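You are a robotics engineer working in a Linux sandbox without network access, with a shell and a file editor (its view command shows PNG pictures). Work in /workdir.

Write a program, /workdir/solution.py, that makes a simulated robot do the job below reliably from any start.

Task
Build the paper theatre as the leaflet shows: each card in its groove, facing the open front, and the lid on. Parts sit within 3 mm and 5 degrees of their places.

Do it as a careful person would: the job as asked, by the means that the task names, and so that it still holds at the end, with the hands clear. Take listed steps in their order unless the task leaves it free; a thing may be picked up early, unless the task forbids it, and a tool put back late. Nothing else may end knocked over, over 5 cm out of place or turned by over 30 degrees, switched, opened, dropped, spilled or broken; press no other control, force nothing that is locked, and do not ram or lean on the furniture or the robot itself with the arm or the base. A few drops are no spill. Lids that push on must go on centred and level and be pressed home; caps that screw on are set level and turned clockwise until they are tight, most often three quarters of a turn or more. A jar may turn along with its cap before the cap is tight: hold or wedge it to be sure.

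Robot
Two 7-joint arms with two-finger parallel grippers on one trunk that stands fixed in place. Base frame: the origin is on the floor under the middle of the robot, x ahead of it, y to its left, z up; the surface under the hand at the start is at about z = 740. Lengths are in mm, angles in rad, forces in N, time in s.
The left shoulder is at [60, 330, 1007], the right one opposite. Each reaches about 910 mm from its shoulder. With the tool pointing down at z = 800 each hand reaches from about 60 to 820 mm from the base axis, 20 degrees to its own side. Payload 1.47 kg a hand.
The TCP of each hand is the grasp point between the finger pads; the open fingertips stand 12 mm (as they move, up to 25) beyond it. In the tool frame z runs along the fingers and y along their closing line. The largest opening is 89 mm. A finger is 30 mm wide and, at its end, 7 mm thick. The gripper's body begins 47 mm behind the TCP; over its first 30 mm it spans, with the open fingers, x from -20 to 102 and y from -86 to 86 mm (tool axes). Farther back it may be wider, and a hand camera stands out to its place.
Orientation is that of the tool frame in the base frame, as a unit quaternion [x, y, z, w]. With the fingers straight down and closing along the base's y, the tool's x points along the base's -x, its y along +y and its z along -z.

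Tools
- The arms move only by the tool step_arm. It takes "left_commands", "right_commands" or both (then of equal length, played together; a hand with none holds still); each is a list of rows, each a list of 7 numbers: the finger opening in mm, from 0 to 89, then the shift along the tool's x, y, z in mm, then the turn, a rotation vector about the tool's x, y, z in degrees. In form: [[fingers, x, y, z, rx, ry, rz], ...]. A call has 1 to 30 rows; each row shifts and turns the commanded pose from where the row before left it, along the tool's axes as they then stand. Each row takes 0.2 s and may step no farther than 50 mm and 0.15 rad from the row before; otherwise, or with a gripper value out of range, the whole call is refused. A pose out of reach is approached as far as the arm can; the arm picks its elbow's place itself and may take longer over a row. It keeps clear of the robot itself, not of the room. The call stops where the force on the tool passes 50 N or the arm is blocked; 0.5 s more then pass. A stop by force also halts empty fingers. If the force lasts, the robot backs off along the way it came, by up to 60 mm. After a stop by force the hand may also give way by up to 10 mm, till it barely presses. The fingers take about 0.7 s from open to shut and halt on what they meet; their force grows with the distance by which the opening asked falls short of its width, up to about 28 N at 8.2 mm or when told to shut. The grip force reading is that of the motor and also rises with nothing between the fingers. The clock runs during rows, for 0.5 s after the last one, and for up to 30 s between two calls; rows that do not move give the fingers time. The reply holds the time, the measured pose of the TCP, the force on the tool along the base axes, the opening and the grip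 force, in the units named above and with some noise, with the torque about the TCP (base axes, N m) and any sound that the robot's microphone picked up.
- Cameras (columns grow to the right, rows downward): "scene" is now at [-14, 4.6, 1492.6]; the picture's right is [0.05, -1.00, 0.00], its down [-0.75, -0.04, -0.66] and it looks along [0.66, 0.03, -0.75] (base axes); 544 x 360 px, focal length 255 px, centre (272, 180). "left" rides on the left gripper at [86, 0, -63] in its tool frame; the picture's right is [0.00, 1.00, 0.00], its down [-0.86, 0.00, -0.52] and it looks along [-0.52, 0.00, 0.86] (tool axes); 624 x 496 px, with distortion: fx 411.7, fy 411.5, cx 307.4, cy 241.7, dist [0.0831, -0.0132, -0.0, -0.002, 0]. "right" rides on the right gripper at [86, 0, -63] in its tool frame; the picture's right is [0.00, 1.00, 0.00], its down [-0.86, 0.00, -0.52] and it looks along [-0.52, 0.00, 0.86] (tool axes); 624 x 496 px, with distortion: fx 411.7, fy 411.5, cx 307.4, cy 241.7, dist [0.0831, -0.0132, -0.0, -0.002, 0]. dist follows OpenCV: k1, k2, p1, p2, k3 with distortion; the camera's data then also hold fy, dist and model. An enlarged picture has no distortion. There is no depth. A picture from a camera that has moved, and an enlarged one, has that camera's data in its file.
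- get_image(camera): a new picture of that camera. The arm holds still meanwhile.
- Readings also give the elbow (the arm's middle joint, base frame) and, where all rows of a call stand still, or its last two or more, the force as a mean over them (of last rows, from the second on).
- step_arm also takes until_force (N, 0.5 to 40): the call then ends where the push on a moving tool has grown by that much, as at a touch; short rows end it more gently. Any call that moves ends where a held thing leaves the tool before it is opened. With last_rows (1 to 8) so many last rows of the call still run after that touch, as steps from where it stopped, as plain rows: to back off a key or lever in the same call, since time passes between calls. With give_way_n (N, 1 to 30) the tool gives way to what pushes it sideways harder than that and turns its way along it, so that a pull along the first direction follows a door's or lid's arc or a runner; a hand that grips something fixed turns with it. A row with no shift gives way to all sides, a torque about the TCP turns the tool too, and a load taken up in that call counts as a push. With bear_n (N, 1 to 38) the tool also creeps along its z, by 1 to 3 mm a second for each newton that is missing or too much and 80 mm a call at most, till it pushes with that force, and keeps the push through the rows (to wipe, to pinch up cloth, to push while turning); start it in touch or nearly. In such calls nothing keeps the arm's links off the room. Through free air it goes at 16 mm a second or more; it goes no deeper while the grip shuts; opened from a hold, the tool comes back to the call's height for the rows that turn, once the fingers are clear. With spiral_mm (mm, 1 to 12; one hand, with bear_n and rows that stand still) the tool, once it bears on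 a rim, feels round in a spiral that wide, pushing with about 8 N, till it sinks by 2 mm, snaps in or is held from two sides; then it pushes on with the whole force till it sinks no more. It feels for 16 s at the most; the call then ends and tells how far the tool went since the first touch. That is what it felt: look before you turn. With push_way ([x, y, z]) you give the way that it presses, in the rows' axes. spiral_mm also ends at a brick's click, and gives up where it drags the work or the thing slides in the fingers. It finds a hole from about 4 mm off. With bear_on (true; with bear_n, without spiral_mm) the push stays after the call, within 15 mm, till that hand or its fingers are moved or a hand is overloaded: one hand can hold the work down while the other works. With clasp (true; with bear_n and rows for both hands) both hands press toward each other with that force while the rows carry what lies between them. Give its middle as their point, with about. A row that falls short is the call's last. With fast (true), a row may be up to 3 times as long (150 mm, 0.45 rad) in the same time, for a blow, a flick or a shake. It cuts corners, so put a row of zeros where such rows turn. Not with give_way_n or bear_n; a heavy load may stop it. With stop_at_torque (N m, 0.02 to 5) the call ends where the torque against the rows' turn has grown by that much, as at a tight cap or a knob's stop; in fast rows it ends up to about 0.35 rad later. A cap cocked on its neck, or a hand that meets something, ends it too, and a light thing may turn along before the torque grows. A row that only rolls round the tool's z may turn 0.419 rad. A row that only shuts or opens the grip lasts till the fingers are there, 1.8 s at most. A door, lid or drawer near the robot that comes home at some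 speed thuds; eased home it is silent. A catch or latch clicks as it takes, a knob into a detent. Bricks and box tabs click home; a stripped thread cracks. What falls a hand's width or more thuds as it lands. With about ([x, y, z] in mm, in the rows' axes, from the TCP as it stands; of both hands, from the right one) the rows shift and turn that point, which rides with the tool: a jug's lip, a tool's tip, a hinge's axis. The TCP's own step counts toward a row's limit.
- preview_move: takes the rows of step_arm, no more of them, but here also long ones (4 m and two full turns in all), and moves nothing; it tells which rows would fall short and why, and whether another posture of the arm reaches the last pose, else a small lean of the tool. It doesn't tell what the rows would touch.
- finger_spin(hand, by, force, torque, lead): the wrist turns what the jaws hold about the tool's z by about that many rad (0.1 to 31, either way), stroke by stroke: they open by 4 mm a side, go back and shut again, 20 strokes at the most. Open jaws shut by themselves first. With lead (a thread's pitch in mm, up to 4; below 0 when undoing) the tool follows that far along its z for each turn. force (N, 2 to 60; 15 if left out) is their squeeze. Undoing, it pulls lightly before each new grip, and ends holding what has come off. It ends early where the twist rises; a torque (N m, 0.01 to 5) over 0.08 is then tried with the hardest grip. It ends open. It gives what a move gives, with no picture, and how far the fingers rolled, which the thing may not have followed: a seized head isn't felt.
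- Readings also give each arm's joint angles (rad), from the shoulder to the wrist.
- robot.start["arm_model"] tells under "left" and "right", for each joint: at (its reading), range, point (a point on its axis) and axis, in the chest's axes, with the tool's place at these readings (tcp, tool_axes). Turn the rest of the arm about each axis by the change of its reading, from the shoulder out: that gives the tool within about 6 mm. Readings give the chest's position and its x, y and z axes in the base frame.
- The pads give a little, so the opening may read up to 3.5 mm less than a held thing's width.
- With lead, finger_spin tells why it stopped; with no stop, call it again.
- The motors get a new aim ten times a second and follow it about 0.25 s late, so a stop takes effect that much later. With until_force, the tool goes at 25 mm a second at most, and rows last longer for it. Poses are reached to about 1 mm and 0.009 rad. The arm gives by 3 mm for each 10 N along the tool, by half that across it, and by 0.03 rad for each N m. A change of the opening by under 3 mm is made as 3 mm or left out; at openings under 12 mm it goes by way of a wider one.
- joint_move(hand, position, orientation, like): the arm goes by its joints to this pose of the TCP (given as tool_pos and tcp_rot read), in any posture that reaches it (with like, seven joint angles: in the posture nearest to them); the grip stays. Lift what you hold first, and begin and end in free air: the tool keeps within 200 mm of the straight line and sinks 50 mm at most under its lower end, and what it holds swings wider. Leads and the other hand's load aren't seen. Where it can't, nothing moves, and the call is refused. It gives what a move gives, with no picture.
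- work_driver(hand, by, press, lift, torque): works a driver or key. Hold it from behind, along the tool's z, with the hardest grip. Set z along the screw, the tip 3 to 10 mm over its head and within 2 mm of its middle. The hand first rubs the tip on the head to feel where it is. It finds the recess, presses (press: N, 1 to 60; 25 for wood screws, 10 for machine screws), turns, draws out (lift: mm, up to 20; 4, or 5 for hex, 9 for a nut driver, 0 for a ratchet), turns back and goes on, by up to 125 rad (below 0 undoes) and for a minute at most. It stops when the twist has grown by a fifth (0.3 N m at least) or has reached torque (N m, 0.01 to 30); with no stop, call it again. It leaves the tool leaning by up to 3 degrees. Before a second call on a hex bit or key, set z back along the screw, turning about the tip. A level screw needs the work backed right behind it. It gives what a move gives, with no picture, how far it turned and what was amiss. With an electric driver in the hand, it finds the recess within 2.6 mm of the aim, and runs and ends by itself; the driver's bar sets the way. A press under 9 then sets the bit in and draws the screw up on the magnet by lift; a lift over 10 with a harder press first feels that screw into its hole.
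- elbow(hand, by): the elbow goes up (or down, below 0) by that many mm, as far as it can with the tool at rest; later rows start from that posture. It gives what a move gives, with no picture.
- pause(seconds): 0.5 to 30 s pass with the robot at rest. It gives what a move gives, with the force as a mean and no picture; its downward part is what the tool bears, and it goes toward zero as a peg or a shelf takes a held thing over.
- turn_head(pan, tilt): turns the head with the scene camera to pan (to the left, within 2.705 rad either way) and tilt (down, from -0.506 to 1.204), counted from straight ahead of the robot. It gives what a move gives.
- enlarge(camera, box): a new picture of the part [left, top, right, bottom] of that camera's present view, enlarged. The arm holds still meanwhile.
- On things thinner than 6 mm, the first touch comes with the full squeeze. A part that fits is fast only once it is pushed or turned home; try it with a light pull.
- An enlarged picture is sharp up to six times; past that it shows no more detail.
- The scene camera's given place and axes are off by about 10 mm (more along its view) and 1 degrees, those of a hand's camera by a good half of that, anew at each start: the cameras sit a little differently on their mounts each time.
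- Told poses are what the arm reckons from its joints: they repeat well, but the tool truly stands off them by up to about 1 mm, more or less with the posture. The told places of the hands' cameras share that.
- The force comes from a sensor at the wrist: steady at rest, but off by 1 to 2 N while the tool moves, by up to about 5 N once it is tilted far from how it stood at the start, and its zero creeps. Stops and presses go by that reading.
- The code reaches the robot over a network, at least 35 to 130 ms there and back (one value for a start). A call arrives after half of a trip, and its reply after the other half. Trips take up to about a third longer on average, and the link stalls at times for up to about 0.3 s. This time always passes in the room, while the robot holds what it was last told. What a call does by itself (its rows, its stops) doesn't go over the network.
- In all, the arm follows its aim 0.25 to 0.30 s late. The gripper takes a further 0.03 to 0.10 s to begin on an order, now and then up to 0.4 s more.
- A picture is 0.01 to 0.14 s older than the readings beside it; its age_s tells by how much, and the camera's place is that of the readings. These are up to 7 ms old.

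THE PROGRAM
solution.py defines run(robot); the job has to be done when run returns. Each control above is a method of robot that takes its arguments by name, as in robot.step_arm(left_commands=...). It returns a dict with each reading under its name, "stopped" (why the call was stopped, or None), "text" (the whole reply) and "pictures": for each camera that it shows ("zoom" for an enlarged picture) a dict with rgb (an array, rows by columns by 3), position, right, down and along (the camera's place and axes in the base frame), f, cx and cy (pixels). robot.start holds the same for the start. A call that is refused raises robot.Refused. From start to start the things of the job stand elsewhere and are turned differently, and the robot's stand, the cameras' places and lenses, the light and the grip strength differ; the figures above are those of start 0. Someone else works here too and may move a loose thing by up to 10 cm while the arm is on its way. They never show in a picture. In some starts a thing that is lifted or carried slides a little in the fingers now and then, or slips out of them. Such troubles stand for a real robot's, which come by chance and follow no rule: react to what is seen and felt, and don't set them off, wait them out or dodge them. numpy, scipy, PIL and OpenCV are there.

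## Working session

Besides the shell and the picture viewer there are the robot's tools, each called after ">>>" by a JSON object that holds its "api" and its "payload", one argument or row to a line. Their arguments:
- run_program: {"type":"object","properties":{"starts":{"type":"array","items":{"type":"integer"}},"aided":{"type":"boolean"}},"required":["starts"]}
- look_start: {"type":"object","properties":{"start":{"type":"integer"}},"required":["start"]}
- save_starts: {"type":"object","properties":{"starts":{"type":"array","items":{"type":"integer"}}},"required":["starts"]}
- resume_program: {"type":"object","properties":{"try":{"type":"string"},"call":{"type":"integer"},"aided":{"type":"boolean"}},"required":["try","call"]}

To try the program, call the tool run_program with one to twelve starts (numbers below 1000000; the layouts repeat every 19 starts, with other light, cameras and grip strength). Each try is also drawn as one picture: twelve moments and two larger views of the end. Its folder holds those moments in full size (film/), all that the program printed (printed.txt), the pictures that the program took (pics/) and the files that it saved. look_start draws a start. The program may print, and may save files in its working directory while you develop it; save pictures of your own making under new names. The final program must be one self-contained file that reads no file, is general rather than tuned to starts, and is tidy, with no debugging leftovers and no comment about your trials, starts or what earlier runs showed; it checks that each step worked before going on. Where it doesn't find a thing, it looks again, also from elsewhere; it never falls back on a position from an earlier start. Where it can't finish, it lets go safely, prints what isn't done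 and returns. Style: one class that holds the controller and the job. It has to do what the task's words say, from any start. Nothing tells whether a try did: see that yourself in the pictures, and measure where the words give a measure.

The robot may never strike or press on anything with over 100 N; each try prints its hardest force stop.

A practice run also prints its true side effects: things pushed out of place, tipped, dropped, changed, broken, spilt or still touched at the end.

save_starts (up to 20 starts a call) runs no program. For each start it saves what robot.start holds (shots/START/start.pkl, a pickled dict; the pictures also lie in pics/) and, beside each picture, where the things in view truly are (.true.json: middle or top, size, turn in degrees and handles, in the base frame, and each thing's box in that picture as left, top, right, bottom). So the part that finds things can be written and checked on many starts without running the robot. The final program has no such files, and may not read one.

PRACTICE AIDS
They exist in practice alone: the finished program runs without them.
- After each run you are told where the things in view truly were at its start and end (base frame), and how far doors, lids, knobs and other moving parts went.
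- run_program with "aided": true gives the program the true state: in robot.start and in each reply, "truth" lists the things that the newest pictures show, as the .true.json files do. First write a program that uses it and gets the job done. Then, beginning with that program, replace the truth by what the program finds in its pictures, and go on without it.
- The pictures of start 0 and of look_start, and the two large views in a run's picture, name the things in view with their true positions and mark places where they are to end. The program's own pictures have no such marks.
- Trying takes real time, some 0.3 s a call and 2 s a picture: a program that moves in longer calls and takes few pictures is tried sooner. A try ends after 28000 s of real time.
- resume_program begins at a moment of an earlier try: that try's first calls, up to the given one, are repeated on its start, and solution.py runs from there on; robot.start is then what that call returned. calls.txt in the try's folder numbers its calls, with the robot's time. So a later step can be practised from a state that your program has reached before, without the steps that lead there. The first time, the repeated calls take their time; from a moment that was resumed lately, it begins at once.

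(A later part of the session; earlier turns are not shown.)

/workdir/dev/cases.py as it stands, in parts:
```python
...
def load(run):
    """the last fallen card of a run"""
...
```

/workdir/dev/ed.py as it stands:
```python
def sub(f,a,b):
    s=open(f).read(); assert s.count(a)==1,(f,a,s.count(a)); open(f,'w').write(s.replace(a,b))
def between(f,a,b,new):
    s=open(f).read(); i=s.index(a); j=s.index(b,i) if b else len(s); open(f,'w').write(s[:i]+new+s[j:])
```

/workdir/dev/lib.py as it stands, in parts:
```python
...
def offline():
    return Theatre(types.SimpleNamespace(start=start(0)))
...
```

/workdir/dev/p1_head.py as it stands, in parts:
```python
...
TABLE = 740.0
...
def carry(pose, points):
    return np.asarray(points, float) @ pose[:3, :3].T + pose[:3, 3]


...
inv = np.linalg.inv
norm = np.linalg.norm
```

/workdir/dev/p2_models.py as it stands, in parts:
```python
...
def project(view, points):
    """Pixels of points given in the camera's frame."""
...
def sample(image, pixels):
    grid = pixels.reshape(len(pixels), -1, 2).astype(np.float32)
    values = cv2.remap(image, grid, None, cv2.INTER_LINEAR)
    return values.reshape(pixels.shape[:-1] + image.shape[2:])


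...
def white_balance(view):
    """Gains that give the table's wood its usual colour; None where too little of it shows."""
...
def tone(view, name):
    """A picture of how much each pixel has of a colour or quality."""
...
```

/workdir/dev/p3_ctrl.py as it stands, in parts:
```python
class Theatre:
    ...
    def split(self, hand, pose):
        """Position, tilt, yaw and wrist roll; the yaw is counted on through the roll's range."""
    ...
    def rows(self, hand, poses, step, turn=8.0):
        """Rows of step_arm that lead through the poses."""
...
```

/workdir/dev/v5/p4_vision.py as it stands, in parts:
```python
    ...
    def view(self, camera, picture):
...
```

View /workdir/dev/chk_053.png

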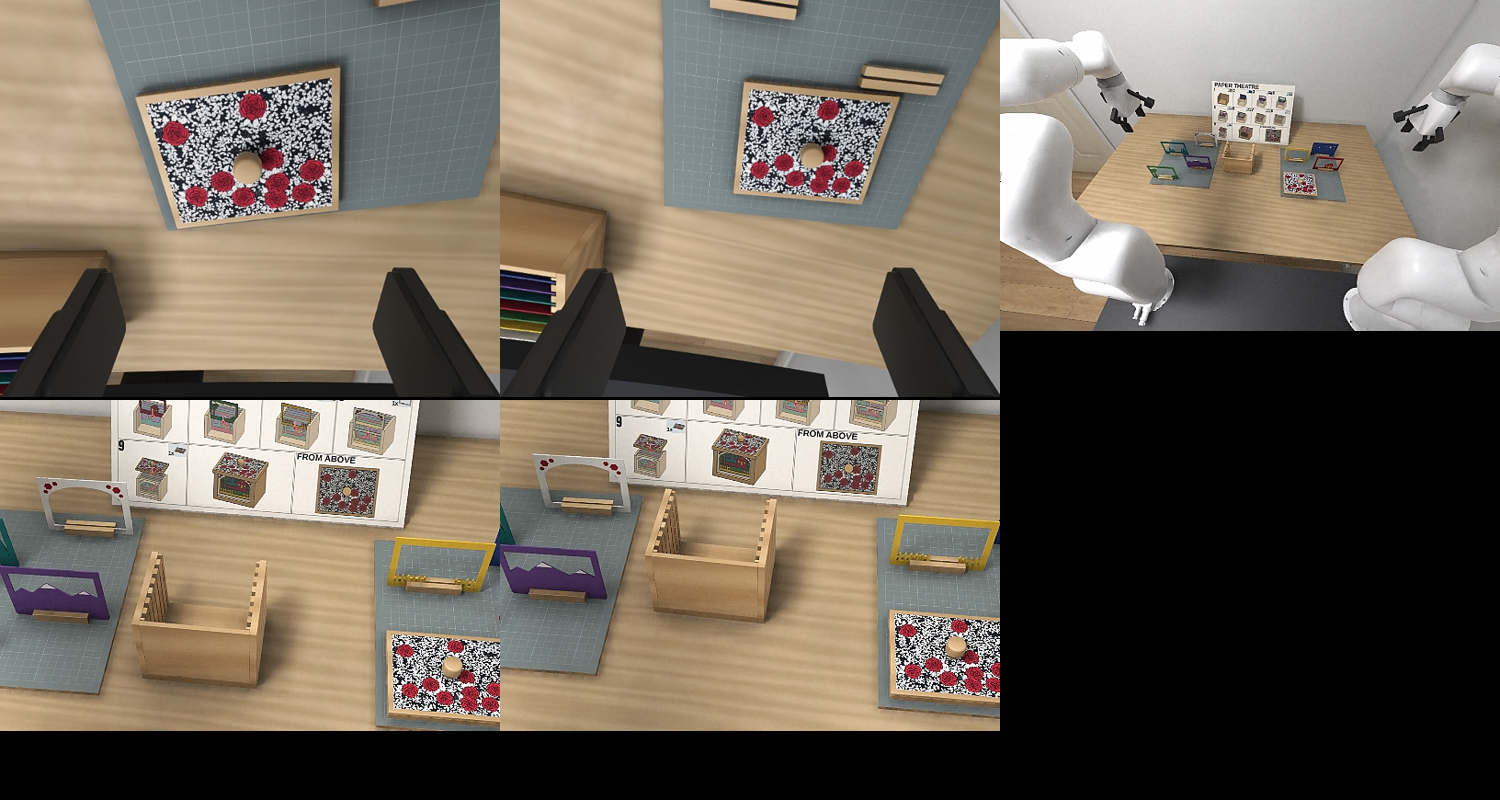

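>>> {"api": "run_program", "payload": {
  "starts": [313,314,315,316,317,318,319,320,321,322,323,324]
}}

```text
start 313: the program ran to its end; ended at 390 s after 197 calls; force stops 0; side effects: none; picture: runs/054_start313/film.png
truly, at the start (base frame, mm): theatre case middle [650.0, 60.0, 791.0], turned 3.0 degrees; sky card middle [702.0, -240.0, 791.0], turned -68.0 degrees; mountain card middle [561.0, 268.0, 791.0], turned -80.0 degrees; pine card middle [615.0, 419.0, 791.0], turned -80.0 degrees; cottage card middle [616.0, -280.0, 791.0], turned -68.0 degrees; orchard card middle [463.0, 392.0, 791.0], turned -80.0 degrees; fence card middle [606.0, -133.0, 791.0], turned -68.0 degrees; arch card middle [717.0, 295.0, 791.0], turned -80.0 degrees; theatre lid middle [468.0, -212.0, 763.0], turned -64.0 degrees; paper theatre parts board middle [571.0, -217.0, 749.0], turned -68.0 degrees; paper theatre parts board middle [589.0, 344.0, 749.0], turned -80.0 degrees
truly, at the end (base frame, mm): theatre case middle [448.0, 30.0, 791.0], turned -89.0 degrees; sky card middle [490.0, 31.0, 797.0], turned -89.0 degrees; mountain card middle [475.0, 31.0, 797.0], turned -89.0 degrees; pine card middle [460.0, 31.0, 797.0], turned -89.0 degrees; cottage card middle [445.0, 30.0, 797.0], turned -89.0 degrees; orchard card middle [430.0, 30.0, 797.0], turned -89.0 degrees; fence card middle [415.0, 30.0, 797.0], turned -89.0 degrees; arch card middle [400.0, 30.0, 797.0], turned -89.0 degrees; theatre lid middle [449.0, 30.0, 852.0], turned -89.0 degrees; paper theatre parts board middle [590.0, 344.0, 749.0], turned -80.0 degrees; paper theatre parts board middle [571.0, -217.0, 749.0], turned -68.0 degrees
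The theatre is built.

start 314: the program ran to its end; ended at 408 s after 200 calls; force stops 0; side effects: none; picture: runs/054_start314/film.png
truly, at the start (base frame, mm): theatre case middle [688.0, 86.0, 791.0], turned 98.0 degrees; sky card middle [729.0, -320.0, 791.0], turned -93.0 degrees; mountain card middle [607.0, 260.0, 791.0], turned -88.0 degrees; pine card middle [682.0, 402.0, 791.0], turned -88.0 degrees; cottage card middle [634.0, -321.0, 791.0], turned -93.0 degrees; orchard card middle [527.0, 397.0, 791.0], turned -88.0 degrees; fence card middle [686.0, -183.0, 791.0], turned -93.0 degrees; arch card middle [765.0, 265.0, 791.0], turned -88.0 degrees; theatre lid middle [522.0, -187.0, 763.0], turned -66.0 degrees; paper theatre parts board middle [619.0, -245.0, 749.0], turned -93.0 degrees; paper theatre parts board middle [646.0, 331.0, 749.0], turned -88.0 degrees
truly, at the end (base frame, mm): theatre case middle [450.0, 30.0, 791.0], turned -90.0 degrees; sky card middle [492.0, 30.0, 797.0], turned -90.0 degrees; mountain card middle [477.0, 29.0, 797.0], turned -90.0 degrees; pine card middle [462.0, 30.0, 797.0], turned -90.0 degrees; cottage card middle [447.0, 30.0, 797.0], turned -90.0 degrees; orchard card middle [432.0, 30.0, 797.0], turned -90.0 degrees; fence card middle [417.0, 30.0, 797.0], turned -91.0 degrees; arch card middle [402.0, 30.0, 797.0], turned -91.0 degrees; theatre lid middle [451.0, 30.0, 852.0], turned -90.0 degrees; paper theatre parts board middle [646.0, 331.0, 749.0], turned -88.0 degrees; paper theatre parts board middle [619.0, -245.0, 749.0], turned -93.0 degrees
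The theatre is built.

start 315: the program ran to its end; ended at 472 s after 229 calls; force stops 0; side effects: none; picture: runs/054_start315/film.png
truly, at the start (base frame, mm): theatre case middle [579.0, 79.0, 791.0], turned -93.0 degrees; sky card middle [721.0, -256.0, 791.0], turned -90.0 degrees; mountain card middle [561.0, 280.0, 791.0], turned -85.0 degrees; pine card middle [629.0, 426.0, 791.0], turned -85.0 degrees; cottage card middle [626.0, -261.0, 791.0], turned -90.0 degrees; orchard card middle [474.0, 413.0, 791.0], turned -85.0 degrees; fence card middle [672.0, -121.0, 791.0], turned -90.0 degrees; arch card middle [718.0, 293.0, 791.0], turned -85.0 degrees; theatre lid middle [529.0, -130.0, 763.0], turned -90.0 degrees; paper theatre parts board middle [596.0, 353.0, 749.0], turned -85.0 degrees
truly, at the end (base frame, mm): theatre case middle [429.0, 48.0, 791.0], turned -90.0 degrees; sky card middle [471.0, 48.0, 797.0], turned -90.0 degrees; mountain card middle [457.0, 48.0, 797.0], turned -90.0 degrees; pine card middle [441.0, 47.0, 797.0], turned -90.0 degrees; cottage card middle [426.0, 48.0, 797.0], turned -90.0 degrees; orchard card middle [411.0, 47.0, 797.0], turned -90.0 degrees; fence card middle [396.0, 48.0, 797.0], turned -90.0 degrees; arch card middle [381.0, 48.0, 797.0], turned -90.0 degrees; theatre lid middle [430.0, 48.0, 852.0], turned -90.0 degrees; paper theatre parts board middle [596.0, 353.0, 749.0], turned -85.0 degrees; paper theatre parts board middle [608.0, -185.0, 749.0], turned -90.0 degrees
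Trying again, as the orchard slipped out of the fingers.
The theatre is built.

start 316: the program ran to its end; ended at 406 s after 198 calls; force stops 0; side effects: none; picture: runs/054_start316/film.png
truly, at the start (base frame, mm): theatre case middle [606.0, 139.0, 791.0], turned -87.0 degrees; sky card middle [708.0, -189.0, 791.0], turned -89.0 degrees; mountain card middle [571.0, 417.0, 791.0], turned -93.0 degrees; pine card middle [658.0, 553.0, 791.0], turned -93.0 degrees; cottage card middle [613.0, -196.0, 791.0], turned -89.0 degrees; orchard card middle [503.0, 560.0, 791.0], turned -93.0 degrees; fence card middle [655.0, -55.0, 791.0], turned -89.0 degrees; arch card middle [729.0, 409.0, 791.0], turned -93.0 degrees; theatre lid middle [509.0, -51.0, 763.0], turned -104.0 degrees
truly, at the end (base frame, mm): theatre case middle [451.0, 120.0, 791.0], turned -90.0 degrees; sky card middle [492.0, 121.0, 797.0], turned -90.0 degrees; mountain card middle [478.0, 121.0, 797.0], turned -90.0 degrees; pine card middle [463.0, 120.0, 797.0], turned -90.0 degrees; cottage card middle [448.0, 121.0, 797.0], turned -90.0 degrees; orchard card middle [433.0, 121.0, 797.0], turned -89.0 degrees; fence card middle [418.0, 120.0, 797.0], turned -90.0 degrees; arch card middle [403.0, 120.0, 797.0], turned -90.0 degrees; theatre lid middle [451.0, 120.0, 852.0], turned -90.0 degrees; paper theatre parts board middle [616.0, 485.0, 749.0], turned -93.0 degrees
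The theatre is built.

start 317: the program ran to its end; ended at 399 s after 199 calls; force stops 0; side effects: none; picture: runs/054_start317/film.png
truly, at the start (base frame, mm): theatre case middle [707.0, 52.0, 791.0], turned 20.0 degrees; sky card middle [753.0, -347.0, 791.0], turned -97.0 degrees; mountain card middle [618.0, 260.0, 791.0], turned -91.0 degrees; pine card middle [700.0, 399.0, 791.0], turned -91.0 degrees; cottage card middle [658.0, -340.0, 791.0], turned -97.0 degrees; orchard card middle [545.0, 401.0, 791.0], turned -91.0 degrees; fence card middle [720.0, -207.0, 791.0], turned -97.0 degrees; arch card middle [776.0, 257.0, 791.0], turned -91.0 degrees; theatre lid middle [577.0, -199.0, 763.0], turned -97.0 degrees; paper theatre parts board middle [649.0, -264.0, 749.0], turned -97.0 degrees
truly, at the end (base frame, mm): theatre case middle [450.0, 29.0, 791.0], turned -90.0 degrees; sky card middle [492.0, 29.0, 797.0], turned -90.0 degrees; mountain card middle [477.0, 29.0, 797.0], turned -90.0 degrees; pine card middle [461.0, 28.0, 797.0], turned -90.0 degrees; cottage card middle [446.0, 29.0, 797.0], turned -90.0 degrees; orchard card middle [431.0, 29.0, 797.0], turned -90.0 degrees; fence card middle [417.0, 29.0, 797.0], turned -90.0 degrees; arch card middle [402.0, 28.0, 797.0], turned -90.0 degrees; theatre lid middle [450.0, 29.0, 852.0], turned -90.0 degrees; paper theatre parts board middle [660.0, 329.0, 749.0], turned -91.0 degrees; paper theatre parts board middle [649.0, -264.0, 749.0], turned -97.0 degrees
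The theatre is built.

start 318: the program ran to its end; ended at 412 s after 198 calls; force stops 0; side effects: none; picture: runs/054_start318/film.png
truly, at the start (base frame, mm): theatre case middle [706.0, 27.0, 791.0], turned -24.0 degrees; sky card middle [789.0, -358.0, 791.0], turned -84.0 degrees; mountain card middle [673.0, 213.0, 791.0], turned -91.0 degrees; pine card middle [755.0, 352.0, 791.0], turned -91.0 degrees; cottage card middle [695.0, -372.0, 791.0], turned -84.0 degrees; orchard card middle [600.0, 354.0, 791.0], turned -91.0 degrees; fence card middle [726.0, -228.0, 791.0], turned -84.0 degrees; arch card middle [831.0, 212.0, 791.0], turned -91.0 degrees; theatre lid middle [594.0, -263.0, 763.0], turned -176.0 degrees; paper theatre parts board middle [669.0, -300.0, 749.0], turned -84.0 degrees
truly, at the end (base frame, mm): theatre case middle [450.0, 30.0, 791.0], turned -90.0 degrees; sky card middle [492.0, 30.0, 797.0], turned -90.0 degrees; mountain card middle [477.0, 30.0, 797.0], turned -90.0 degrees; pine card middle [462.0, 31.0, 797.0], turned -90.0 degrees; cottage card middle [447.0, 31.0, 797.0], turned -90.0 degrees; orchard card middle [432.0, 31.0, 797.0], turned -90.0 degrees; fence card middle [417.0, 31.0, 797.0], turned -90.0 degrees; arch card middle [403.0, 30.0, 797.0], turned -90.0 degrees; theatre lid middle [451.0, 30.0, 852.0], turned -90.0 degrees; paper theatre parts board middle [669.0, -300.0, 749.0], turned -84.0 degrees; paper theatre parts board middle [713.0, 281.0, 749.0], turned -90.0 degrees
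The theatre is built.

start 319: the program ran to its end; ended at 405 s after 197 calls; force stops 0; side effects: none; picture: runs/054_start319/film.png
truly, at the start (base frame, mm): theatre case middle [666.0, 2.0, 791.0], turned 69.0 degrees; sky card middle [735.0, -326.0, 791.0], turned -78.0 degrees; mountain card middle [614.0, 227.0, 791.0], turned -85.0 degrees; pine card middle [681.0, 373.0, 791.0], turned -85.0 degrees; cottage card middle [643.0, -352.0, 791.0], turned -78.0 degrees; orchard card middle [527.0, 360.0, 791.0], turned -85.0 degrees; fence card middle [657.0, -205.0, 791.0], turned -78.0 degrees; arch card middle [771.0, 240.0, 791.0], turned -85.0 degrees; theatre lid middle [519.0, -246.0, 763.0], turned -78.0 degrees; paper theatre parts board middle [649.0, 300.0, 749.0], turned -85.0 degrees; paper theatre parts board middle [609.0, -282.0, 749.0], turned -78.0 degrees
truly, at the end (base frame, mm): theatre case middle [450.0, 31.0, 791.0], turned -90.0 degrees; sky card middle [492.0, 31.0, 797.0], turned -90.0 degrees; mountain card middle [477.0, 31.0, 797.0], turned -90.0 degrees; pine card middle [462.0, 31.0, 797.0], turned -90.0 degrees; cottage card middle [447.0, 31.0, 797.0], turned -90.0 degrees; orchard card middle [432.0, 31.0, 797.0], turned -90.0 degrees; fence card middle [417.0, 31.0, 797.0], turned -90.0 degrees; arch card middle [402.0, 32.0, 797.0], turned -89.0 degrees; theatre lid middle [451.0, 32.0, 852.0], turned -89.0 degrees; paper theatre parts board middle [608.0, -283.0, 749.0], turned -78.0 degrees; paper theatre parts board middle [649.0, 300.0, 749.0], turned -85.0 degrees
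The theatre is built.

start 320: the program ran to its end; ended at 403 s after 200 calls; force stops 0; side effects: none; picture: runs/054_start320/film.png
truly, at the start (base frame, mm): theatre case middle [649.0, 115.0, 791.0], turned 148.0 degrees; sky card middle [719.0, -261.0, 791.0], turned -92.0 degrees; mountain card middle [566.0, 311.0, 791.0], turned -91.0 degrees; pine card middle [648.0, 450.0, 791.0], turned -91.0 degrees; cottage card middle [624.0, -263.0, 791.0], turned -92.0 degrees; orchard card middle [493.0, 452.0, 791.0], turned -91.0 degrees; fence card middle [673.0, -124.0, 791.0], turned -92.0 degrees; arch card middle [724.0, 309.0, 791.0], turned -91.0 degrees; theatre lid middle [529.0, -130.0, 763.0], turned -92.0 degrees; paper theatre parts board middle [607.0, -187.0, 749.0], turned -92.0 degrees
truly, at the end (base frame, mm): theatre case middle [430.0, 51.0, 791.0], turned -90.0 degrees; sky card middle [472.0, 50.0, 797.0], turned -90.0 degrees; mountain card middle [457.0, 50.0, 797.0], turned -90.0 degrees; pine card middle [442.0, 50.0, 797.0], turned -90.0 degrees; cottage card middle [427.0, 51.0, 797.0], turned -90.0 degrees; orchard card middle [412.0, 51.0, 797.0], turned -91.0 degrees; fence card middle [397.0, 51.0, 797.0], turned -90.0 degrees; arch card middle [382.0, 50.0, 797.0], turned -90.0 degrees; theatre lid middle [430.0, 51.0, 852.0], turned -90.0 degrees; paper theatre parts board middle [608.0, 380.0, 749.0], turned -91.0 degrees; paper theatre parts board middle [607.0, -187.0, 749.0], turned -92.0 degrees
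The theatre is built.

start 321: the program ran to its end; ended at 500 s after 239 calls; force stops 0; side effects: none; picture: runs/054_start321/film.png
truly, at the start (base frame, mm): theatre case middle [626.0, 99.0, 791.0], turned 125.0 degrees; sky card middle [708.0, -260.0, 791.0], turned -92.0 degrees; mountain card middle [564.0, 303.0, 791.0], turned -88.0 degrees; pine card middle [640.0, 445.0, 791.0], turned -88.0 degrees; cottage card middle [613.0, -262.0, 791.0], turned -92.0 degrees; orchard card middle [485.0, 441.0, 791.0], turned -88.0 degrees; fence card middle [662.0, -124.0, 791.0], turned -92.0 degrees; arch card middle [722.0, 307.0, 791.0], turned -88.0 degrees; theatre lid middle [518.0, -130.0, 763.0], turned -92.0 degrees; paper theatre parts board middle [597.0, -187.0, 749.0], turned -92.0 degrees
truly, at the end (base frame, mm): theatre case middle [560.0, 109.0, 791.0], turned -90.0 degrees; sky card middle [602.0, 109.0, 797.0], turned -90.0 degrees; mountain card middle [587.0, 109.0, 797.0], turned -90.0 degrees; pine card middle [572.0, 110.0, 797.0], turned -90.0 degrees; cottage card middle [557.0, 109.0, 797.0], turned -90.0 degrees; orchard card middle [542.0, 110.0, 797.0], turned -90.0 degrees; fence card middle [527.0, 109.0, 797.0], turned -90.0 degrees; arch card middle [512.0, 109.0, 797.0], turned -90.0 degrees; theatre lid middle [561.0, 110.0, 852.0], turned -90.0 degrees; paper theatre parts board middle [603.0, 374.0, 749.0], turned -88.0 degrees; paper theatre parts board middle [597.0, -187.0, 749.0], turned -92.0 degrees
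The theatre is built.

start 322: the program ran to its end; ended at 412 s after 197 calls; force stops 0; side effects: none; picture: runs/054_start322/film.png
truly, at the start (base frame, mm): theatre case middle [621.0, 55.0, 791.0], turned 66.0 degrees; sky card middle [686.0, -332.0, 791.0], turned -104.0 degrees; mountain card middle [577.0, 270.0, 791.0], turned -90.0 degrees; pine card middle [657.0, 410.0, 791.0], turned -90.0 degrees; cottage card middle [593.0, -314.0, 791.0], turned -104.0 degrees; orchard card middle [502.0, 410.0, 791.0], turned -90.0 degrees; fence card middle [671.0, -189.0, 791.0], turned -104.0 degrees; arch card middle [735.0, 270.0, 791.0], turned -90.0 degrees; theatre lid middle [529.0, -164.0, 763.0], turned -104.0 degrees; paper theatre parts board middle [593.0, -237.0, 749.0], turned -104.0 degrees; paper theatre parts board middle [618.0, 340.0, 749.0], turned -90.0 degrees
truly, at the end (base frame, mm): theatre case middle [449.0, 29.0, 791.0], turned -90.0 degrees; sky card middle [491.0, 28.0, 797.0], turned -90.0 degrees; mountain card middle [476.0, 28.0, 797.0], turned -91.0 degrees; pine card middle [461.0, 28.0, 797.0], turned -90.0 degrees; cottage card middle [445.0, 28.0, 797.0], turned -90.0 degrees; orchard card middle [431.0, 29.0, 797.0], turned -90.0 degrees; fence card middle [415.0, 28.0, 797.0], turned -90.0 degrees; arch card middle [401.0, 29.0, 797.0], turned -90.0 degrees; theatre lid middle [449.0, 29.0, 852.0], turned -90.0 degrees; paper theatre parts board middle [618.0, 340.0, 749.0], turned -90.0 degrees; paper theatre parts board middle [593.0, -237.0, 749.0], turned -104.0 degrees
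The theatre is built.

start 323: the program ran to its end; ended at 455 s after 221 calls; force stops 0; side effects: none; picture: runs/054_start323/film.png
truly, at the start (base frame, mm): theatre case middle [691.0, 50.0, 791.0], turned -29.0 degrees; sky card middle [714.0, -336.0, 791.0], turned -97.0 degrees; mountain card middle [607.0, 251.0, 791.0], turned -97.0 degrees; pine card middle [704.0, 380.0, 791.0], turned -97.0 degrees; cottage card middle [619.0, -330.0, 791.0], turned -97.0 degrees; orchard card middle [550.0, 399.0, 791.0], turned -97.0 degrees; fence card middle [680.0, -196.0, 791.0], turned -97.0 degrees; arch card middle [764.0, 231.0, 791.0], turned -97.0 degrees; theatre lid middle [536.0, -189.0, 763.0], turned -97.0 degrees; paper theatre parts board middle [609.0, -253.0, 749.0], turned -97.0 degrees
truly, at the end (base frame, mm): theatre case middle [448.0, 29.0, 791.0], turned -91.0 degrees; sky card middle [490.0, 28.0, 797.0], turned -91.0 degrees; mountain card middle [475.0, 29.0, 797.0], turned -90.0 degrees; pine card middle [460.0, 29.0, 797.0], turned -90.0 degrees; cottage card middle [445.0, 28.0, 797.0], turned -90.0 degrees; orchard card middle [430.0, 29.0, 797.0], turned -90.0 degrees; fence card middle [416.0, 29.0, 797.0], turned -90.0 degrees; arch card middle [400.0, 29.0, 797.0], turned -90.0 degrees; theatre lid middle [448.0, 29.0, 852.0], turned -90.0 degrees; paper theatre parts board middle [657.0, 315.0, 749.0], turned -97.0 degrees; paper theatre parts board middle [609.0, -253.0, 749.0], turned -97.0 degrees
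The theatre is built.

start 324: the program ran to its end; ended at 417 s after 196 calls; force stops 0; side effects: none; picture: runs/054_start324/film.png
truly, at the start (base frame, mm): theatre case middle [598.0, 101.0, 791.0], turned -139.0 degrees; sky card middle [670.0, -292.0, 791.0], turned -90.0 degrees; mountain card middle [576.0, 284.0, 791.0], turned -84.0 degrees; pine card middle [642.0, 431.0, 791.0], turned -84.0 degrees; cottage card middle [575.0, -296.0, 791.0], turned -90.0 degrees; orchard card middle [488.0, 416.0, 791.0], turned -84.0 degrees; fence card middle [621.0, -157.0, 791.0], turned -90.0 degrees; arch card middle [734.0, 300.0, 791.0], turned -84.0 degrees; theatre lid middle [478.0, -165.0, 763.0], turned -90.0 degrees; paper theatre parts board middle [557.0, -221.0, 749.0], turned -90.0 degrees
truly, at the end (base frame, mm): theatre case middle [449.0, 30.0, 791.0], turned -90.0 degrees; sky card middle [491.0, 31.0, 797.0], turned -90.0 degrees; mountain card middle [476.0, 30.0, 797.0], turned -90.0 degrees; pine card middle [461.0, 30.0, 797.0], turned -90.0 degrees; cottage card middle [446.0, 30.0, 797.0], turned -90.0 degrees; orchard card middle [431.0, 31.0, 797.0], turned -90.0 degrees; fence card middle [416.0, 30.0, 797.0], turned -90.0 degrees; arch card middle [401.0, 31.0, 797.0], turned -90.0 degrees; theatre lid middle [449.0, 31.0, 852.0], turned -90.0 degrees; paper theatre parts board middle [612.0, 358.0, 749.0], turned -84.0 degrees; paper theatre parts board middle [557.0, -221.0, 749.0], turned -90.0 degrees
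The theatre is built.
```

```bash
cd /workdir/runs; for s in 321 323; do echo == $s; ls 054_start$s/pics | grep png | sed 's/.png//' | tr '\n' ' '; echo; done; sed -n 19,70p 054_start321/calls.txt | awk '{printf "%s:%s:%s ",$1,$2,substr($4,1,5)}'
```

```text
== 321
000_left 000_right 000_scene 007_scene 008_zoom 009_zoom 010_zoom 013_left 016_left 018_left 021_left 024_zoom 025_scene 034_left 037_left 039_left 042_left 046_right 049_right 051_right 054_right 057_zoom 058_zoom 059_zoom 062_left 064_left 067_left 069_left 074_zoom 075_scene 088_left 090_left 092_left 095_left 099_right 101_right 103_right 106_right 108_zoom 109_zoom 110_zoom 111_zoom 114_right 121_zoom 122_right 124_zoom 125_right 134_zoom 137_left 143_zoom 144_left 146_zoom 148_left 155_zoom 157_left 164_zoom 165_left 167_zoom 168_left 175_zoom 177_right 183_zoom 184_right 187_zoom 188_right 194_zoom 195_zoom 197_zoom 198_zoom 200_left 206_zoom 207_left 210_zoom 211_left 217_zoom 220_right 226_zoom 227_right 229_zoom 230_right 237_zoom 239_left 246_zoom 247_left 249_zoom 250_left 256_zoom 259_right 265_zoom 266_right 268_zoom 269_right 276_right 
== 323
000_left 000_right 000_scene 007_scene 008_zoom 009_zoom 010_zoom 013_left 016_left 018_left 021_left 024_zoom 025_scene 034_left 037_zoom 038_zoom 039_zoom 042_left 045_left 047_left 050_left 053_zoom 054_scene 067_left 069_left 072_left 074_left 080_right 083_right 085_right 087_right 090_zoom 091_zoom 092_zoom 093_zoom 095_right 103_zoom 104_right 106_zoom 107_right 114_zoom 116_left 123_zoom 124_left 127_zoom 128_left 135_zoom 137_left 144_zoom 145_left 147_zoom 148_left 155_zoom 157_right 164_zoom 165_right 167_zoom 168_right 175_zoom 177_left 184_zoom 185_left 187_zoom 188_left 195_zoom 197_right 204_zoom 205_right 207_zoom 208_right 217_zoom 219_left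 225_zoom 226_left 229_zoom 230_left 236_zoom 239_right 245_zoom 246_right 248_zoom 249_right 256_right 
19:43.4:enlar 20:44.9:get_i 21:48.8:step_ 22:50.2:step_ 23:51.3:pause 24:52.7:step_ 25:54.5:step_ 26:57.0:step_ 27:57.1:get_i 28:63.4:step_ 29:63.5:get_i 30:67.3:step_ 31:67.4:get_i 32:71.0:step_ 33:71.1:get_i 34:77.7:step_ 35:81.9:step_ 36:82.0:get_i 37:88.2:step_ 38:88.3:get_i 39:92.2:step_ 40:92.3:get_i 41:96.1:step_ 42:96.2:get_i 43:102.8:step_ 44:103.0:enlar 45:103.1:enlar 46:103.2:enlar 47:115.6:step_ 48:115.7:get_i 49:120.2:step_ 50:120.3:get_i 51:123.6:step_ 52:123.7:get_i 53:127.0:step_ 54:127.1:get_i 55:133.4:step_ 56:135.3:joint 57:136.5:step_ 58:136.6:enlar 59:137.5:get_i 60:141.4:step_ 61:144.3:step_ 62:146.2:step_ 63:153.1:step_ 64:156.3:step_ 65:158.5:step_ 66:160.4:step_ 67:162.0:step_ 68:168.2:step_ 69:168.3:get_i 70:173.0:step_ 
```

View /workdir/runs/054_start321/film.png

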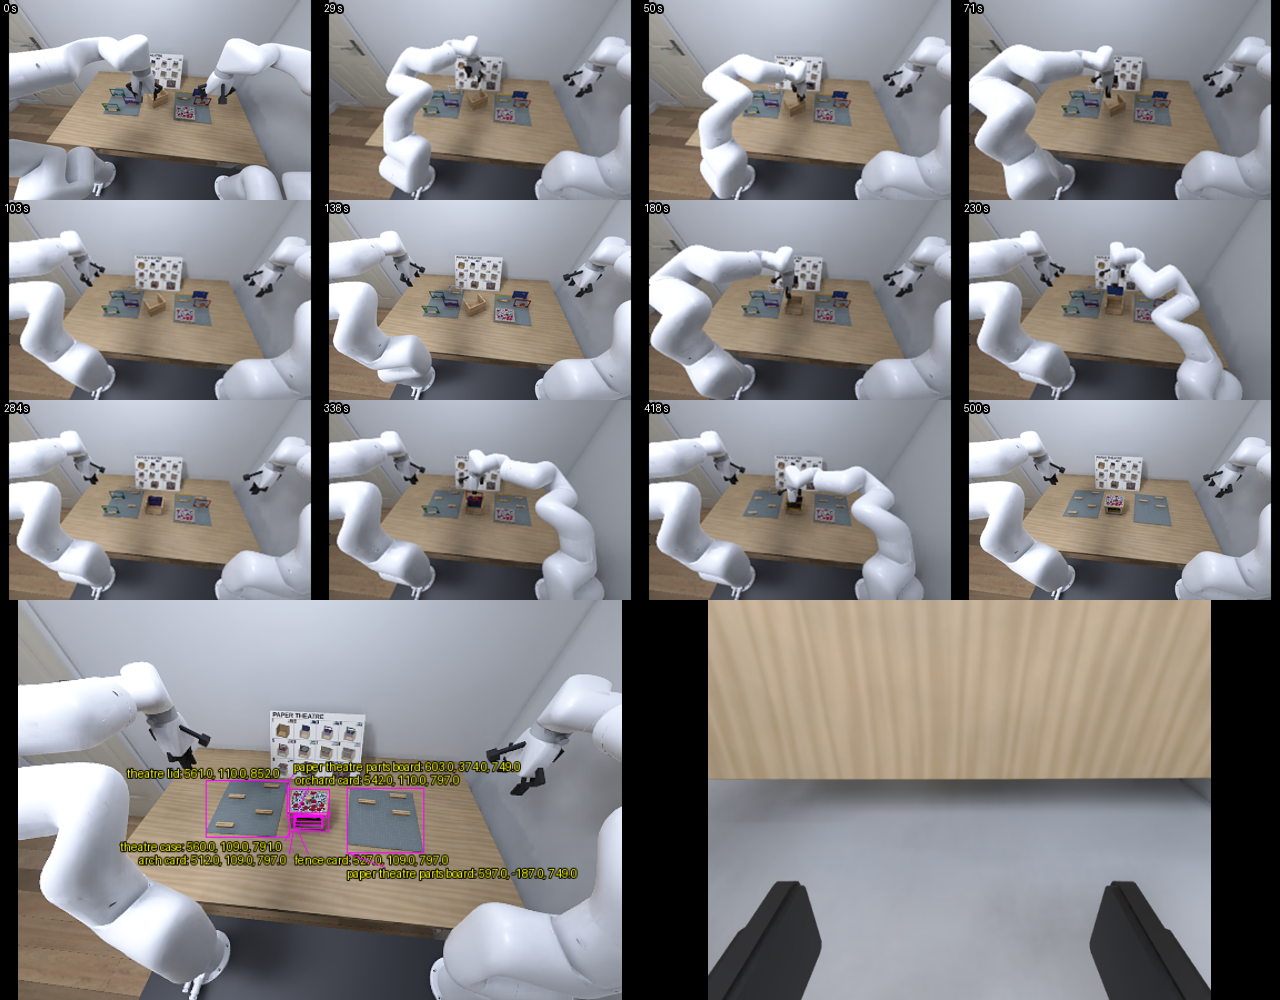

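```bash
cd /workdir/dev; cat lib.py | head -40; cat ../runs/054_start321/pics/075_scene.json
```

```text
import pickle, types, time
exec(''.join(open('/workdir/dev/'+f).read() for f in ['p1_head.py','p2_models.py','p3_ctrl.py','p4_vision.py']))
from truth import start, truth
from mont import mont
def offline():
    return Theatre(types.SimpleNamespace(start=start(0)))
def mk(t,l):
    t.state=l['st']; v=t.view(l['hand'],l['pic']); v['rgb']=l['pic']['rgb']; return v
def tpose(tr,n):
    c=list(tr[n]['centre']); c[2]={'case':740,'lid':758}.get(n,791); return upright(c,tr[n]['yaw'])
def draw(t,v,things,mount=None,sc=1):
    eye=v['told']@(mount or t.mount)[v['camera']]
    im=cv2.resize(np.ascontiguousarray(v['image'][:,:,::-1]).astype(np.uint8),None,fx=sc,fy=sc,interpolation=cv2.INTER_CUBIC)
    solids=things
    for n,p in things:
        m=t.match(v,eye,n,p,solids,2)
        if m is None: continue
        px=project(v,carry(inv(eye)@p,m[0])); good=(np.abs(((px-m[1])*m[2]).sum(1))<1.2)&(m[3]>0)
        for q,nn,g in zip((px+.5)*sc-.5,m[2],good):
            d=nn[::-1]*(1,-1)*2*sc
            cv2.line(im,tuple(np.round((q-d)*16).astype(int)),tuple(np.round((q+d)*16).astype(int)),(0,255,0) if g else (0,0,255),1,cv2.LINE_AA,4)
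    return im
def diff(a,b):
    d=inv(b)@a; return np.round(np.r_[d[:3,3],turn_of(d)],2)
exec('class Theatre(Theatre):\n'+open('/workdir/dev/p5_job.py').read()+open('/workdir/dev/p6_recover.py').read()+'    def note(self,*a): pass\n')
import glob
class Run:
    def __init__(s,name):
        s.dir=sorted(glob.glob(f'/workdir/runs/{name}*'))[-1]; s.log=pickle.load(open(s.dir+'/views.pkl','rb')); s.t=offline()
    def __call__(s,i):
        l=s.log[i]; l=dict(l,pic=dict(l['pic'],rgb=cv2.imdecode(l['pic']['rgb'],1)))
        s.t.mount=dict(l['mount']); s.t.place=dict(l['place']); return mk(s.t,l)
def fm(a): return '<' + ' '.join(f'{v:.2f}' for v in np.r_[a[:3, 3], turn_of(a)]) + '>'
{"position": [-14.4, 8.6, 1492.3], "right": [0.0983, -0.9952, 0.0], "down": [-0.749, -0.074, -0.6585], "along": [0.6553, 0.0647, -0.7526], "f": 209.1, "cx": 272.0, "cy": 180.0, "age_s": 0.034}
```

```bash
cd /workdir/dev; cat > t30.py <<'E'
from lib import *
import json,sys
def pic(p):
    d=json.load(open(p+'.json')); d['rgb']=cv2.imread(p+'.png')[:,:,::-1].copy(); return d
t=offline()
d='/workdir/runs/054_start321/pics/'
t.view('scene',pic(d+'007_scene')); print(t.gains)
out=[]
for n in ('025_scene','075_scene'):
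    v=t.view('scene',pic(d+n))
    w=(np.clip(tone(v,'wood'),0,1)*255).astype(np.uint8)
    out.append(np.hstack([np.clip(v['image'],0,255).astype(np.uint8)[:,:,::-1],cv2.cvtColor(w,cv2.COLOR_GRAY2BGR)]))
cv2.imwrite('chk_321.png',np.vstack(out))
E
python3 t30.py
```

```text
{'scene': None, 'left': None, 'right': None}
```

View /workdir/dev/chk_321.png

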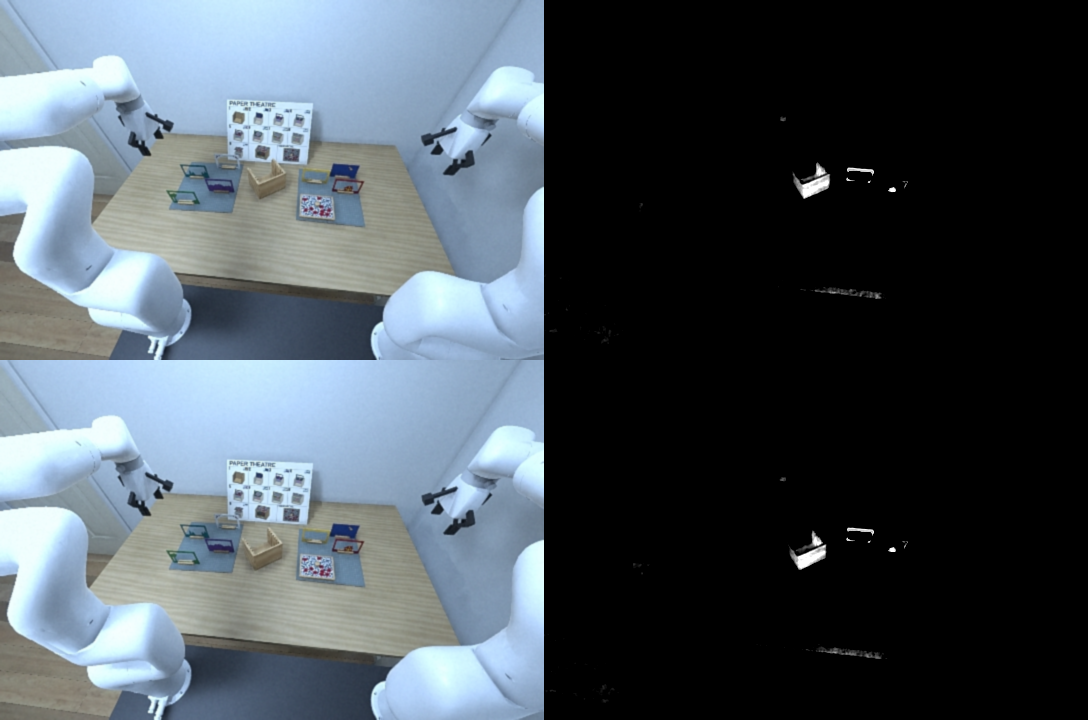

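```bash
cd /workdir/dev; cat > t31.py <<'E'
from lib import *
import json,sys
def pic(p):
    d=json.load(open(p[:-4]+'.json')); d['rgb']=cv2.imread(p)[:,:,::-1].copy(); return d
t=offline()
def raw(cam,p):
    t.gains[cam]=np.ones(3,np.float32); return t.view(cam,pic(p))
def new_balance(view):
    table = np.mgrid[300:800:10, -450:650:10, TABLE:TABLE + 1].reshape(3, -1).T
    logs = np.log(sample(view["image"], project(view, carry(inv(view["told"]), table))) + 8)
    casts = (logs - logs[:, [1]] - (0.14, 0, -0.23))[logs[:, 1] > 4.2]
    if len(casts)<50: return None,0,0
    alike = norm(casts[::10, None] - casts, axis=2) < 0.05
    k=alike.sum(1).argmax()
    far=norm(casts[::10]-casts[::10][k],axis=1)>0.13
    return np.median(casts[alike[k]],0), alike[k].sum(), alike.sum(1)[far].max() if far.any() else 0
if __name__=='__main__':
    seen=set(); rows=[]
    for d in sorted(glob.glob('/workdir/runs/0[2-5]*_start*'))[::-1]:
        s=d.split('start')[-1]
        fs=sorted(glob.glob(d+'/pics/*.png'))
        if s in seen or len(fs)<40 or not any('007_scene' in f for f in fs): continue
        seen.add(s)
        for cam in ('scene','left','right'):
            f=[f for f in fs if f.endswith(cam+'.png') and '/000_' not in f][0]
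            v=raw(cam,f); old=white_balance(v); c,n,m=new_balance(v)
            rows.append((s,cam,c,n,m,None if old is None else -np.log(old), np.median(v['image'][...,1])))
    pickle.dump(rows,open('casts.pkl','wb'))
    print(len(seen))
    for cam in ('scene','left','right'):
        R=[r for r in rows if r[1]==cam]; C=np.array([r[2] for r in R])
        print(cam,'mean',C.mean(0).round(3),'sd',C.std(0).round(3),'min',C.min(0).round(3),'max',C.max(0).round(3),'n',np.percentile([r[3] for r in R],(0,10,50)),'second share',np.percentile([r[4]/r[3] for r in R],(50,90,100)).round(2),'bright',np.percentile([r[6] for r in R],(0,5,50,95,100)))
    for r in rows:
        if r[5] is None or np.abs(r[5]-r[2]).max()>0.025: print(r[0],r[1],r[2].round(3),r[3],r[4],None if r[5] is None else r[5].round(3))
E
python3 t31.py
```

```text
74
scene mean [ 0.003  0.    -0.01 ] sd [0.04  0.    0.044] min [-0.159  0.    -0.086] max [0.101 0.    0.158] n [3047.  3161.9 3270. ] second share [0.25 0.27 0.3 ] bright [116.7552948  123.47310066 145.52792358 165.03636856 175.07000732]
left mean [-0.009  0.     0.013] sd [0.034 0.    0.037] min [-0.166  0.    -0.058] max [0.055 0.    0.113] n [ 711.   968.6 1205.5] second share [0.55 0.7  0.9 ] bright [105.37776184 114.01580276 131.74693298 159.33479462 185.25810242]
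right mean [-0.002  0.    -0.008] sd [0.035 0.    0.036] min [-0.084  0.    -0.096] max [0.106 0.    0.072] n [ 665. 1103. 1192.] second share [0.28 0.37 0.69] bright [104.05754089 115.4424263  136.09700775 160.45199661 198.0501709 ]
321 scene [-0.159  0.     0.158] 3217 785 None
126 left [-0.166  0.     0.113] 1377 617 None
```

```bash
cd /workdir/dev; cat > e2.py <<'E'
from ed import *
between('p2_models.py','def white_balance(view):','def tone(view, name):','''def white_balance(view):
    """Gains that give the table's wood its usual colour; None where too little of it shows."""
    table = np.mgrid[300:800:10, -450:650:10, TABLE:TABLE + 1].reshape(3, -1).T
    logs = np.log(sample(view["image"], project(view, carry(inv(view["told"]), table))) + 8)
    casts = (logs - logs[:, [1]] - (0.14, 0, -0.23))[logs[:, 1] > 4.2]
    if len(casts) < 600:
        return None
    alike = norm(casts[::10, None] - casts, axis=2) < 0.05
    common_and_warm = alike.sum(1) * np.exp(casts[::10] @ (1.5, 0, -1.5))
    return np.exp(-np.median(casts[alike[common_and_warm.argmax()]], 0))


''')
E
python3 e2.py; cat > t32.py <<'E'
from t31 import *
rows=pickle.load(open('casts.pkl','rb')); M=[]
for s,cam,c,n,m,old,b in rows:
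    d=[d for d in sorted(glob.glob(f'/workdir/runs/0[2-5]*_start{s}'))[::-1] if len(glob.glob(d+'/pics/*.png'))>=40 and glob.glob(d+'/pics/007_scene.png')][0]
    f=[f for f in sorted(glob.glob(d+'/pics/*.png')) if f.endswith(cam+'.png') and '/000_' not in f][0]
    view=raw(cam,f); g=white_balance(view)
    table = np.mgrid[300:800:10, -450:650:10, TABLE:TABLE + 1].reshape(3, -1).T
    logs = np.log(sample(view["image"], project(view, carry(inv(view["told"]), table))) + 8)
    casts = (logs - logs[:, [1]] - (0.14, 0, -0.23))[logs[:, 1] > 4.2]
    sc=(norm(casts[::10, None] - casts, axis=2) < 0.05).sum(1)*np.exp(casts[::10] @ (1.5, 0, -1.5))
    far=norm(casts[::10]+np.log(g),axis=1)>0.09
    M.append((sc[far].max()/sc.max(),s,cam,len(casts),np.abs(-np.log(g)-(c if old is None else old)).max()))
print(sorted(M)[-5:]); print(min(m[3] for m in M), sorted(round(m[4],3) for m in M)[-8:])
E
python3 t32.py
```

```text
[(np.float64(0.42203969042409206), '165', 'left', 1894, np.float64(0.0004334449768065955)), (np.float64(0.4298453157536506), '313', 'left', 2211, np.float64(0.001978397369384745)), (np.float64(0.46700119519022115), '156', 'right', 2086, np.float64(0.004233121871948242)), (np.float64(0.46717866589251006), '112', 'right', 1555, np.float64(0.003968238830566274)), (np.float64(0.4810693090067142), '127', 'left', 1633, np.float64(0.001043081283569329))]
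1555 [np.float64(0.004), np.float64(0.004), np.float64(0.004), np.float64(0.005), np.float64(0.005), np.float64(0.005), np.float64(0.005), np.float64(0.011)]
```

>>> {"api": "save_starts", "payload": {
  "starts": [400,401,402,403,404,405,406,407,408,409,410,411,412,413,414,415,416,417,418,419]
}}

```text
shots/400: start.pkl, pics/000_scene.true.json, pics/000_right.true.json, pics/000_left.true.json
shots/401: start.pkl, pics/000_scene.true.json, pics/000_right.true.json, pics/000_left.true.json
shots/402: start.pkl, pics/000_scene.true.json, pics/000_right.true.json, pics/000_left.true.json
shots/403: start.pkl, pics/000_scene.true.json, pics/000_right.true.json, pics/000_left.true.json
shots/404: start.pkl, pics/000_scene.true.json, pics/000_right.true.json, pics/000_left.true.json
shots/405: start.pkl, pics/000_scene.true.json, pics/000_right.true.json, pics/000_left.true.json
shots/406: start.pkl, pics/000_scene.true.json, pics/000_right.true.json, pics/000_left.true.json
shots/407: start.pkl, pics/000_scene.true.json, pics/000_right.true.json, pics/000_left.true.json
shots/408: start.pkl, pics/000_scene.true.json, pics/000_right.true.json, pics/000_left.true.json
shots/409: start.pkl, pics/000_scene.true.json, pics/000_right.true.json, pics/000_left.true.json
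shots/410: start.pkl, pics/000_scene.true.json, pics/000_right.true.json, pics/000_left.true.json
shots/411: start.pkl, pics/000_scene.true.json, pics/000_right.true.json, pics/000_left.true.json
shots/412: start.pkl, pics/000_scene.true.json, pics/000_right.true.json, pics/000_left.true.json
shots/413: start.pkl, pics/000_scene.true.json, pics/000_right.true.json, pics/000_left.true.json
shots/414: start.pkl, pics/000_scene.true.json, pics/000_right.true.json, pics/000_left.true.json
shots/415: start.pkl, pics/000_scene.true.json, pics/000_right.true.json, pics/000_left.true.json
shots/416: start.pkl, pics/000_scene.true.json, pics/000_right.true.json, pics/000_left.true.json
shots/417: start.pkl, pics/000_scene.true.json, pics/000_right.true.json, pics/000_left.true.json
shots/418: start.pkl, pics/000_scene.true.json, pics/000_right.true.json, pics/000_left.true.json
shots/419: start.pkl, pics/000_scene.true.json, pics/000_right.true.json, pics/000_left.true.json
```

>>> {"api": "save_starts", "payload": {
  "starts": [420,421,422,423,424,425,426,427,428,429,430,431,432,433,434,435,436,437,438,439]
}}

```text
shots/420: start.pkl, pics/000_scene.true.json, pics/000_right.true.json, pics/000_left.true.json
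shots/421: start.pkl, pics/000_scene.true.json, pics/000_right.true.json, pics/000_left.true.json
shots/422: start.pkl, pics/000_scene.true.json, pics/000_right.true.json, pics/000_left.true.json
shots/423: start.pkl, pics/000_scene.true.json, pics/000_right.true.json, pics/000_left.true.json
shots/424: start.pkl, pics/000_scene.true.json, pics/000_right.true.json, pics/000_left.true.json
shots/425: start.pkl, pics/000_scene.true.json, pics/000_right.true.json, pics/000_left.true.json
shots/426: start.pkl, pics/000_scene.true.json, pics/000_right.true.json, pics/000_left.true.json
shots/427: start.pkl, pics/000_scene.true.json, pics/000_right.true.json, pics/000_left.true.json
shots/428: start.pkl, pics/000_scene.true.json, pics/000_right.true.json, pics/000_left.true.json
shots/429: start.pkl, pics/000_scene.true.json, pics/000_right.true.json, pics/000_left.true.json
shots/430: start.pkl, pics/000_scene.true.json, pics/000_right.true.json, pics/000_left.true.json
shots/431: start.pkl, pics/000_scene.true.json, pics/000_right.true.json, pics/000_left.true.json
shots/432: start.pkl, pics/000_scene.true.json, pics/000_right.true.json, pics/000_left.true.json
shots/433: start.pkl, pics/000_scene.true.json, pics/000_right.true.json, pics/000_left.true.json
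shots/434: start.pkl, pics/000_scene.true.json, pics/000_right.true.json, pics/000_left.true.json
shots/435: start.pkl, pics/000_scene.true.json, pics/000_right.true.json, pics/000_left.true.json
shots/436: start.pkl, pics/000_scene.true.json, pics/000_right.true.json, pics/000_left.true.json
shots/437: start.pkl, pics/000_scene.true.json, pics/000_right.true.json, pics/000_left.true.json
shots/438: start.pkl, pics/000_scene.true.json, pics/000_right.true.json, pics/000_left.true.json
shots/439: start.pkl, pics/000_scene.true.json, pics/000_right.true.json, pics/000_left.true.json
```

>>> {"api": "save_starts", "payload": {
  "starts": [440,441,442,443,444,445,446,447,448,449,450,451,452,453,454,455,456,457,458,459]
}}

```text
shots/440: start.pkl, pics/000_scene.true.json, pics/000_right.true.json, pics/000_left.true.json
shots/441: start.pkl, pics/000_scene.true.json, pics/000_right.true.json, pics/000_left.true.json
shots/442: start.pkl, pics/000_scene.true.json, pics/000_right.true.json, pics/000_left.true.json
shots/443: start.pkl, pics/000_scene.true.json, pics/000_right.true.json, pics/000_left.true.json
shots/444: start.pkl, pics/000_scene.true.json, pics/000_right.true.json, pics/000_left.true.json
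shots/445: start.pkl, pics/000_scene.true.json, pics/000_right.true.json, pics/000_left.true.json
shots/446: start.pkl, pics/000_scene.true.json, pics/000_right.true.json, pics/000_left.true.json
shots/447: start.pkl, pics/000_scene.true.json, pics/000_right.true.json, pics/000_left.true.json
shots/448: start.pkl, pics/000_scene.true.json, pics/000_right.true.json, pics/000_left.true.json
shots/449: start.pkl, pics/000_scene.true.json, pics/000_right.true.json, pics/000_left.true.json
shots/450: start.pkl, pics/000_scene.true.json, pics/000_right.true.json, pics/000_left.true.json
shots/451: start.pkl, pics/000_scene.true.json, pics/000_right.true.json, pics/000_left.true.json
shots/452: start.pkl, pics/000_scene.true.json, pics/000_right.true.json, pics/000_left.true.json
shots/453: start.pkl, pics/000_scene.true.json, pics/000_right.true.json, pics/000_left.true.json
shots/454: start.pkl, pics/000_scene.true.json, pics/000_right.true.json, pics/000_left.true.json
shots/455: start.pkl, pics/000_scene.true.json, pics/000_right.true.json, pics/000_left.true.json
shots/456: start.pkl, pics/000_scene.true.json, pics/000_right.true.json, pics/000_left.true.json
shots/457: start.pkl, pics/000_scene.true.json, pics/000_right.true.json, pics/000_left.true.json
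shots/458: start.pkl, pics/000_scene.true.json, pics/000_right.true.json, pics/000_left.true.json
shots/459: start.pkl, pics/000_scene.true.json, pics/000_right.true.json, pics/000_left.true.json
```

>>> {"api": "save_starts", "payload": {
  "starts": [460,461,462,463,464,465,466,467,468,469,470,471,472,473,474,475,476,477,478,479]
}}

```text
shots/460: start.pkl, pics/000_scene.true.json, pics/000_right.true.json, pics/000_left.true.json
shots/461: start.pkl, pics/000_scene.true.json, pics/000_right.true.json, pics/000_left.true.json
shots/462: start.pkl, pics/000_scene.true.json, pics/000_right.true.json, pics/000_left.true.json
shots/463: start.pkl, pics/000_scene.true.json, pics/000_right.true.json, pics/000_left.true.json
shots/464: start.pkl, pics/000_scene.true.json, pics/000_right.true.json, pics/000_left.true.json
shots/465: start.pkl, pics/000_scene.true.json, pics/000_right.true.json, pics/000_left.true.json
shots/466: start.pkl, pics/000_scene.true.json, pics/000_right.true.json, pics/000_left.true.json
shots/467: start.pkl, pics/000_scene.true.json, pics/000_right.true.json, pics/000_left.true.json
shots/468: start.pkl, pics/000_scene.true.json, pics/000_right.true.json, pics/000_left.true.json
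shots/469: start.pkl, pics/000_scene.true.json, pics/000_right.true.json, pics/000_left.true.json
shots/470: start.pkl, pics/000_scene.true.json, pics/000_right.true.json, pics/000_left.true.json
shots/471: start.pkl, pics/000_scene.true.json, pics/000_right.true.json, pics/000_left.true.json
shots/472: start.pkl, pics/000_scene.true.json, pics/000_right.true.json, pics/000_left.true.json
shots/473: start.pkl, pics/000_scene.true.json, pics/000_right.true.json, pics/000_left.true.json
shots/474: start.pkl, pics/000_scene.true.json, pics/000_right.true.json, pics/000_left.true.json
shots/475: start.pkl, pics/000_scene.true.json, pics/000_right.true.json, pics/000_left.true.json
shots/476: start.pkl, pics/000_scene.true.json, pics/000_right.true.json, pics/000_left.true.json
shots/477: start.pkl, pics/000_scene.true.json, pics/000_right.true.json, pics/000_left.true.json
shots/478: start.pkl, pics/000_scene.true.json, pics/000_right.true.json, pics/000_left.true.json
shots/479: start.pkl, pics/000_scene.true.json, pics/000_right.true.json, pics/000_left.true.json
```

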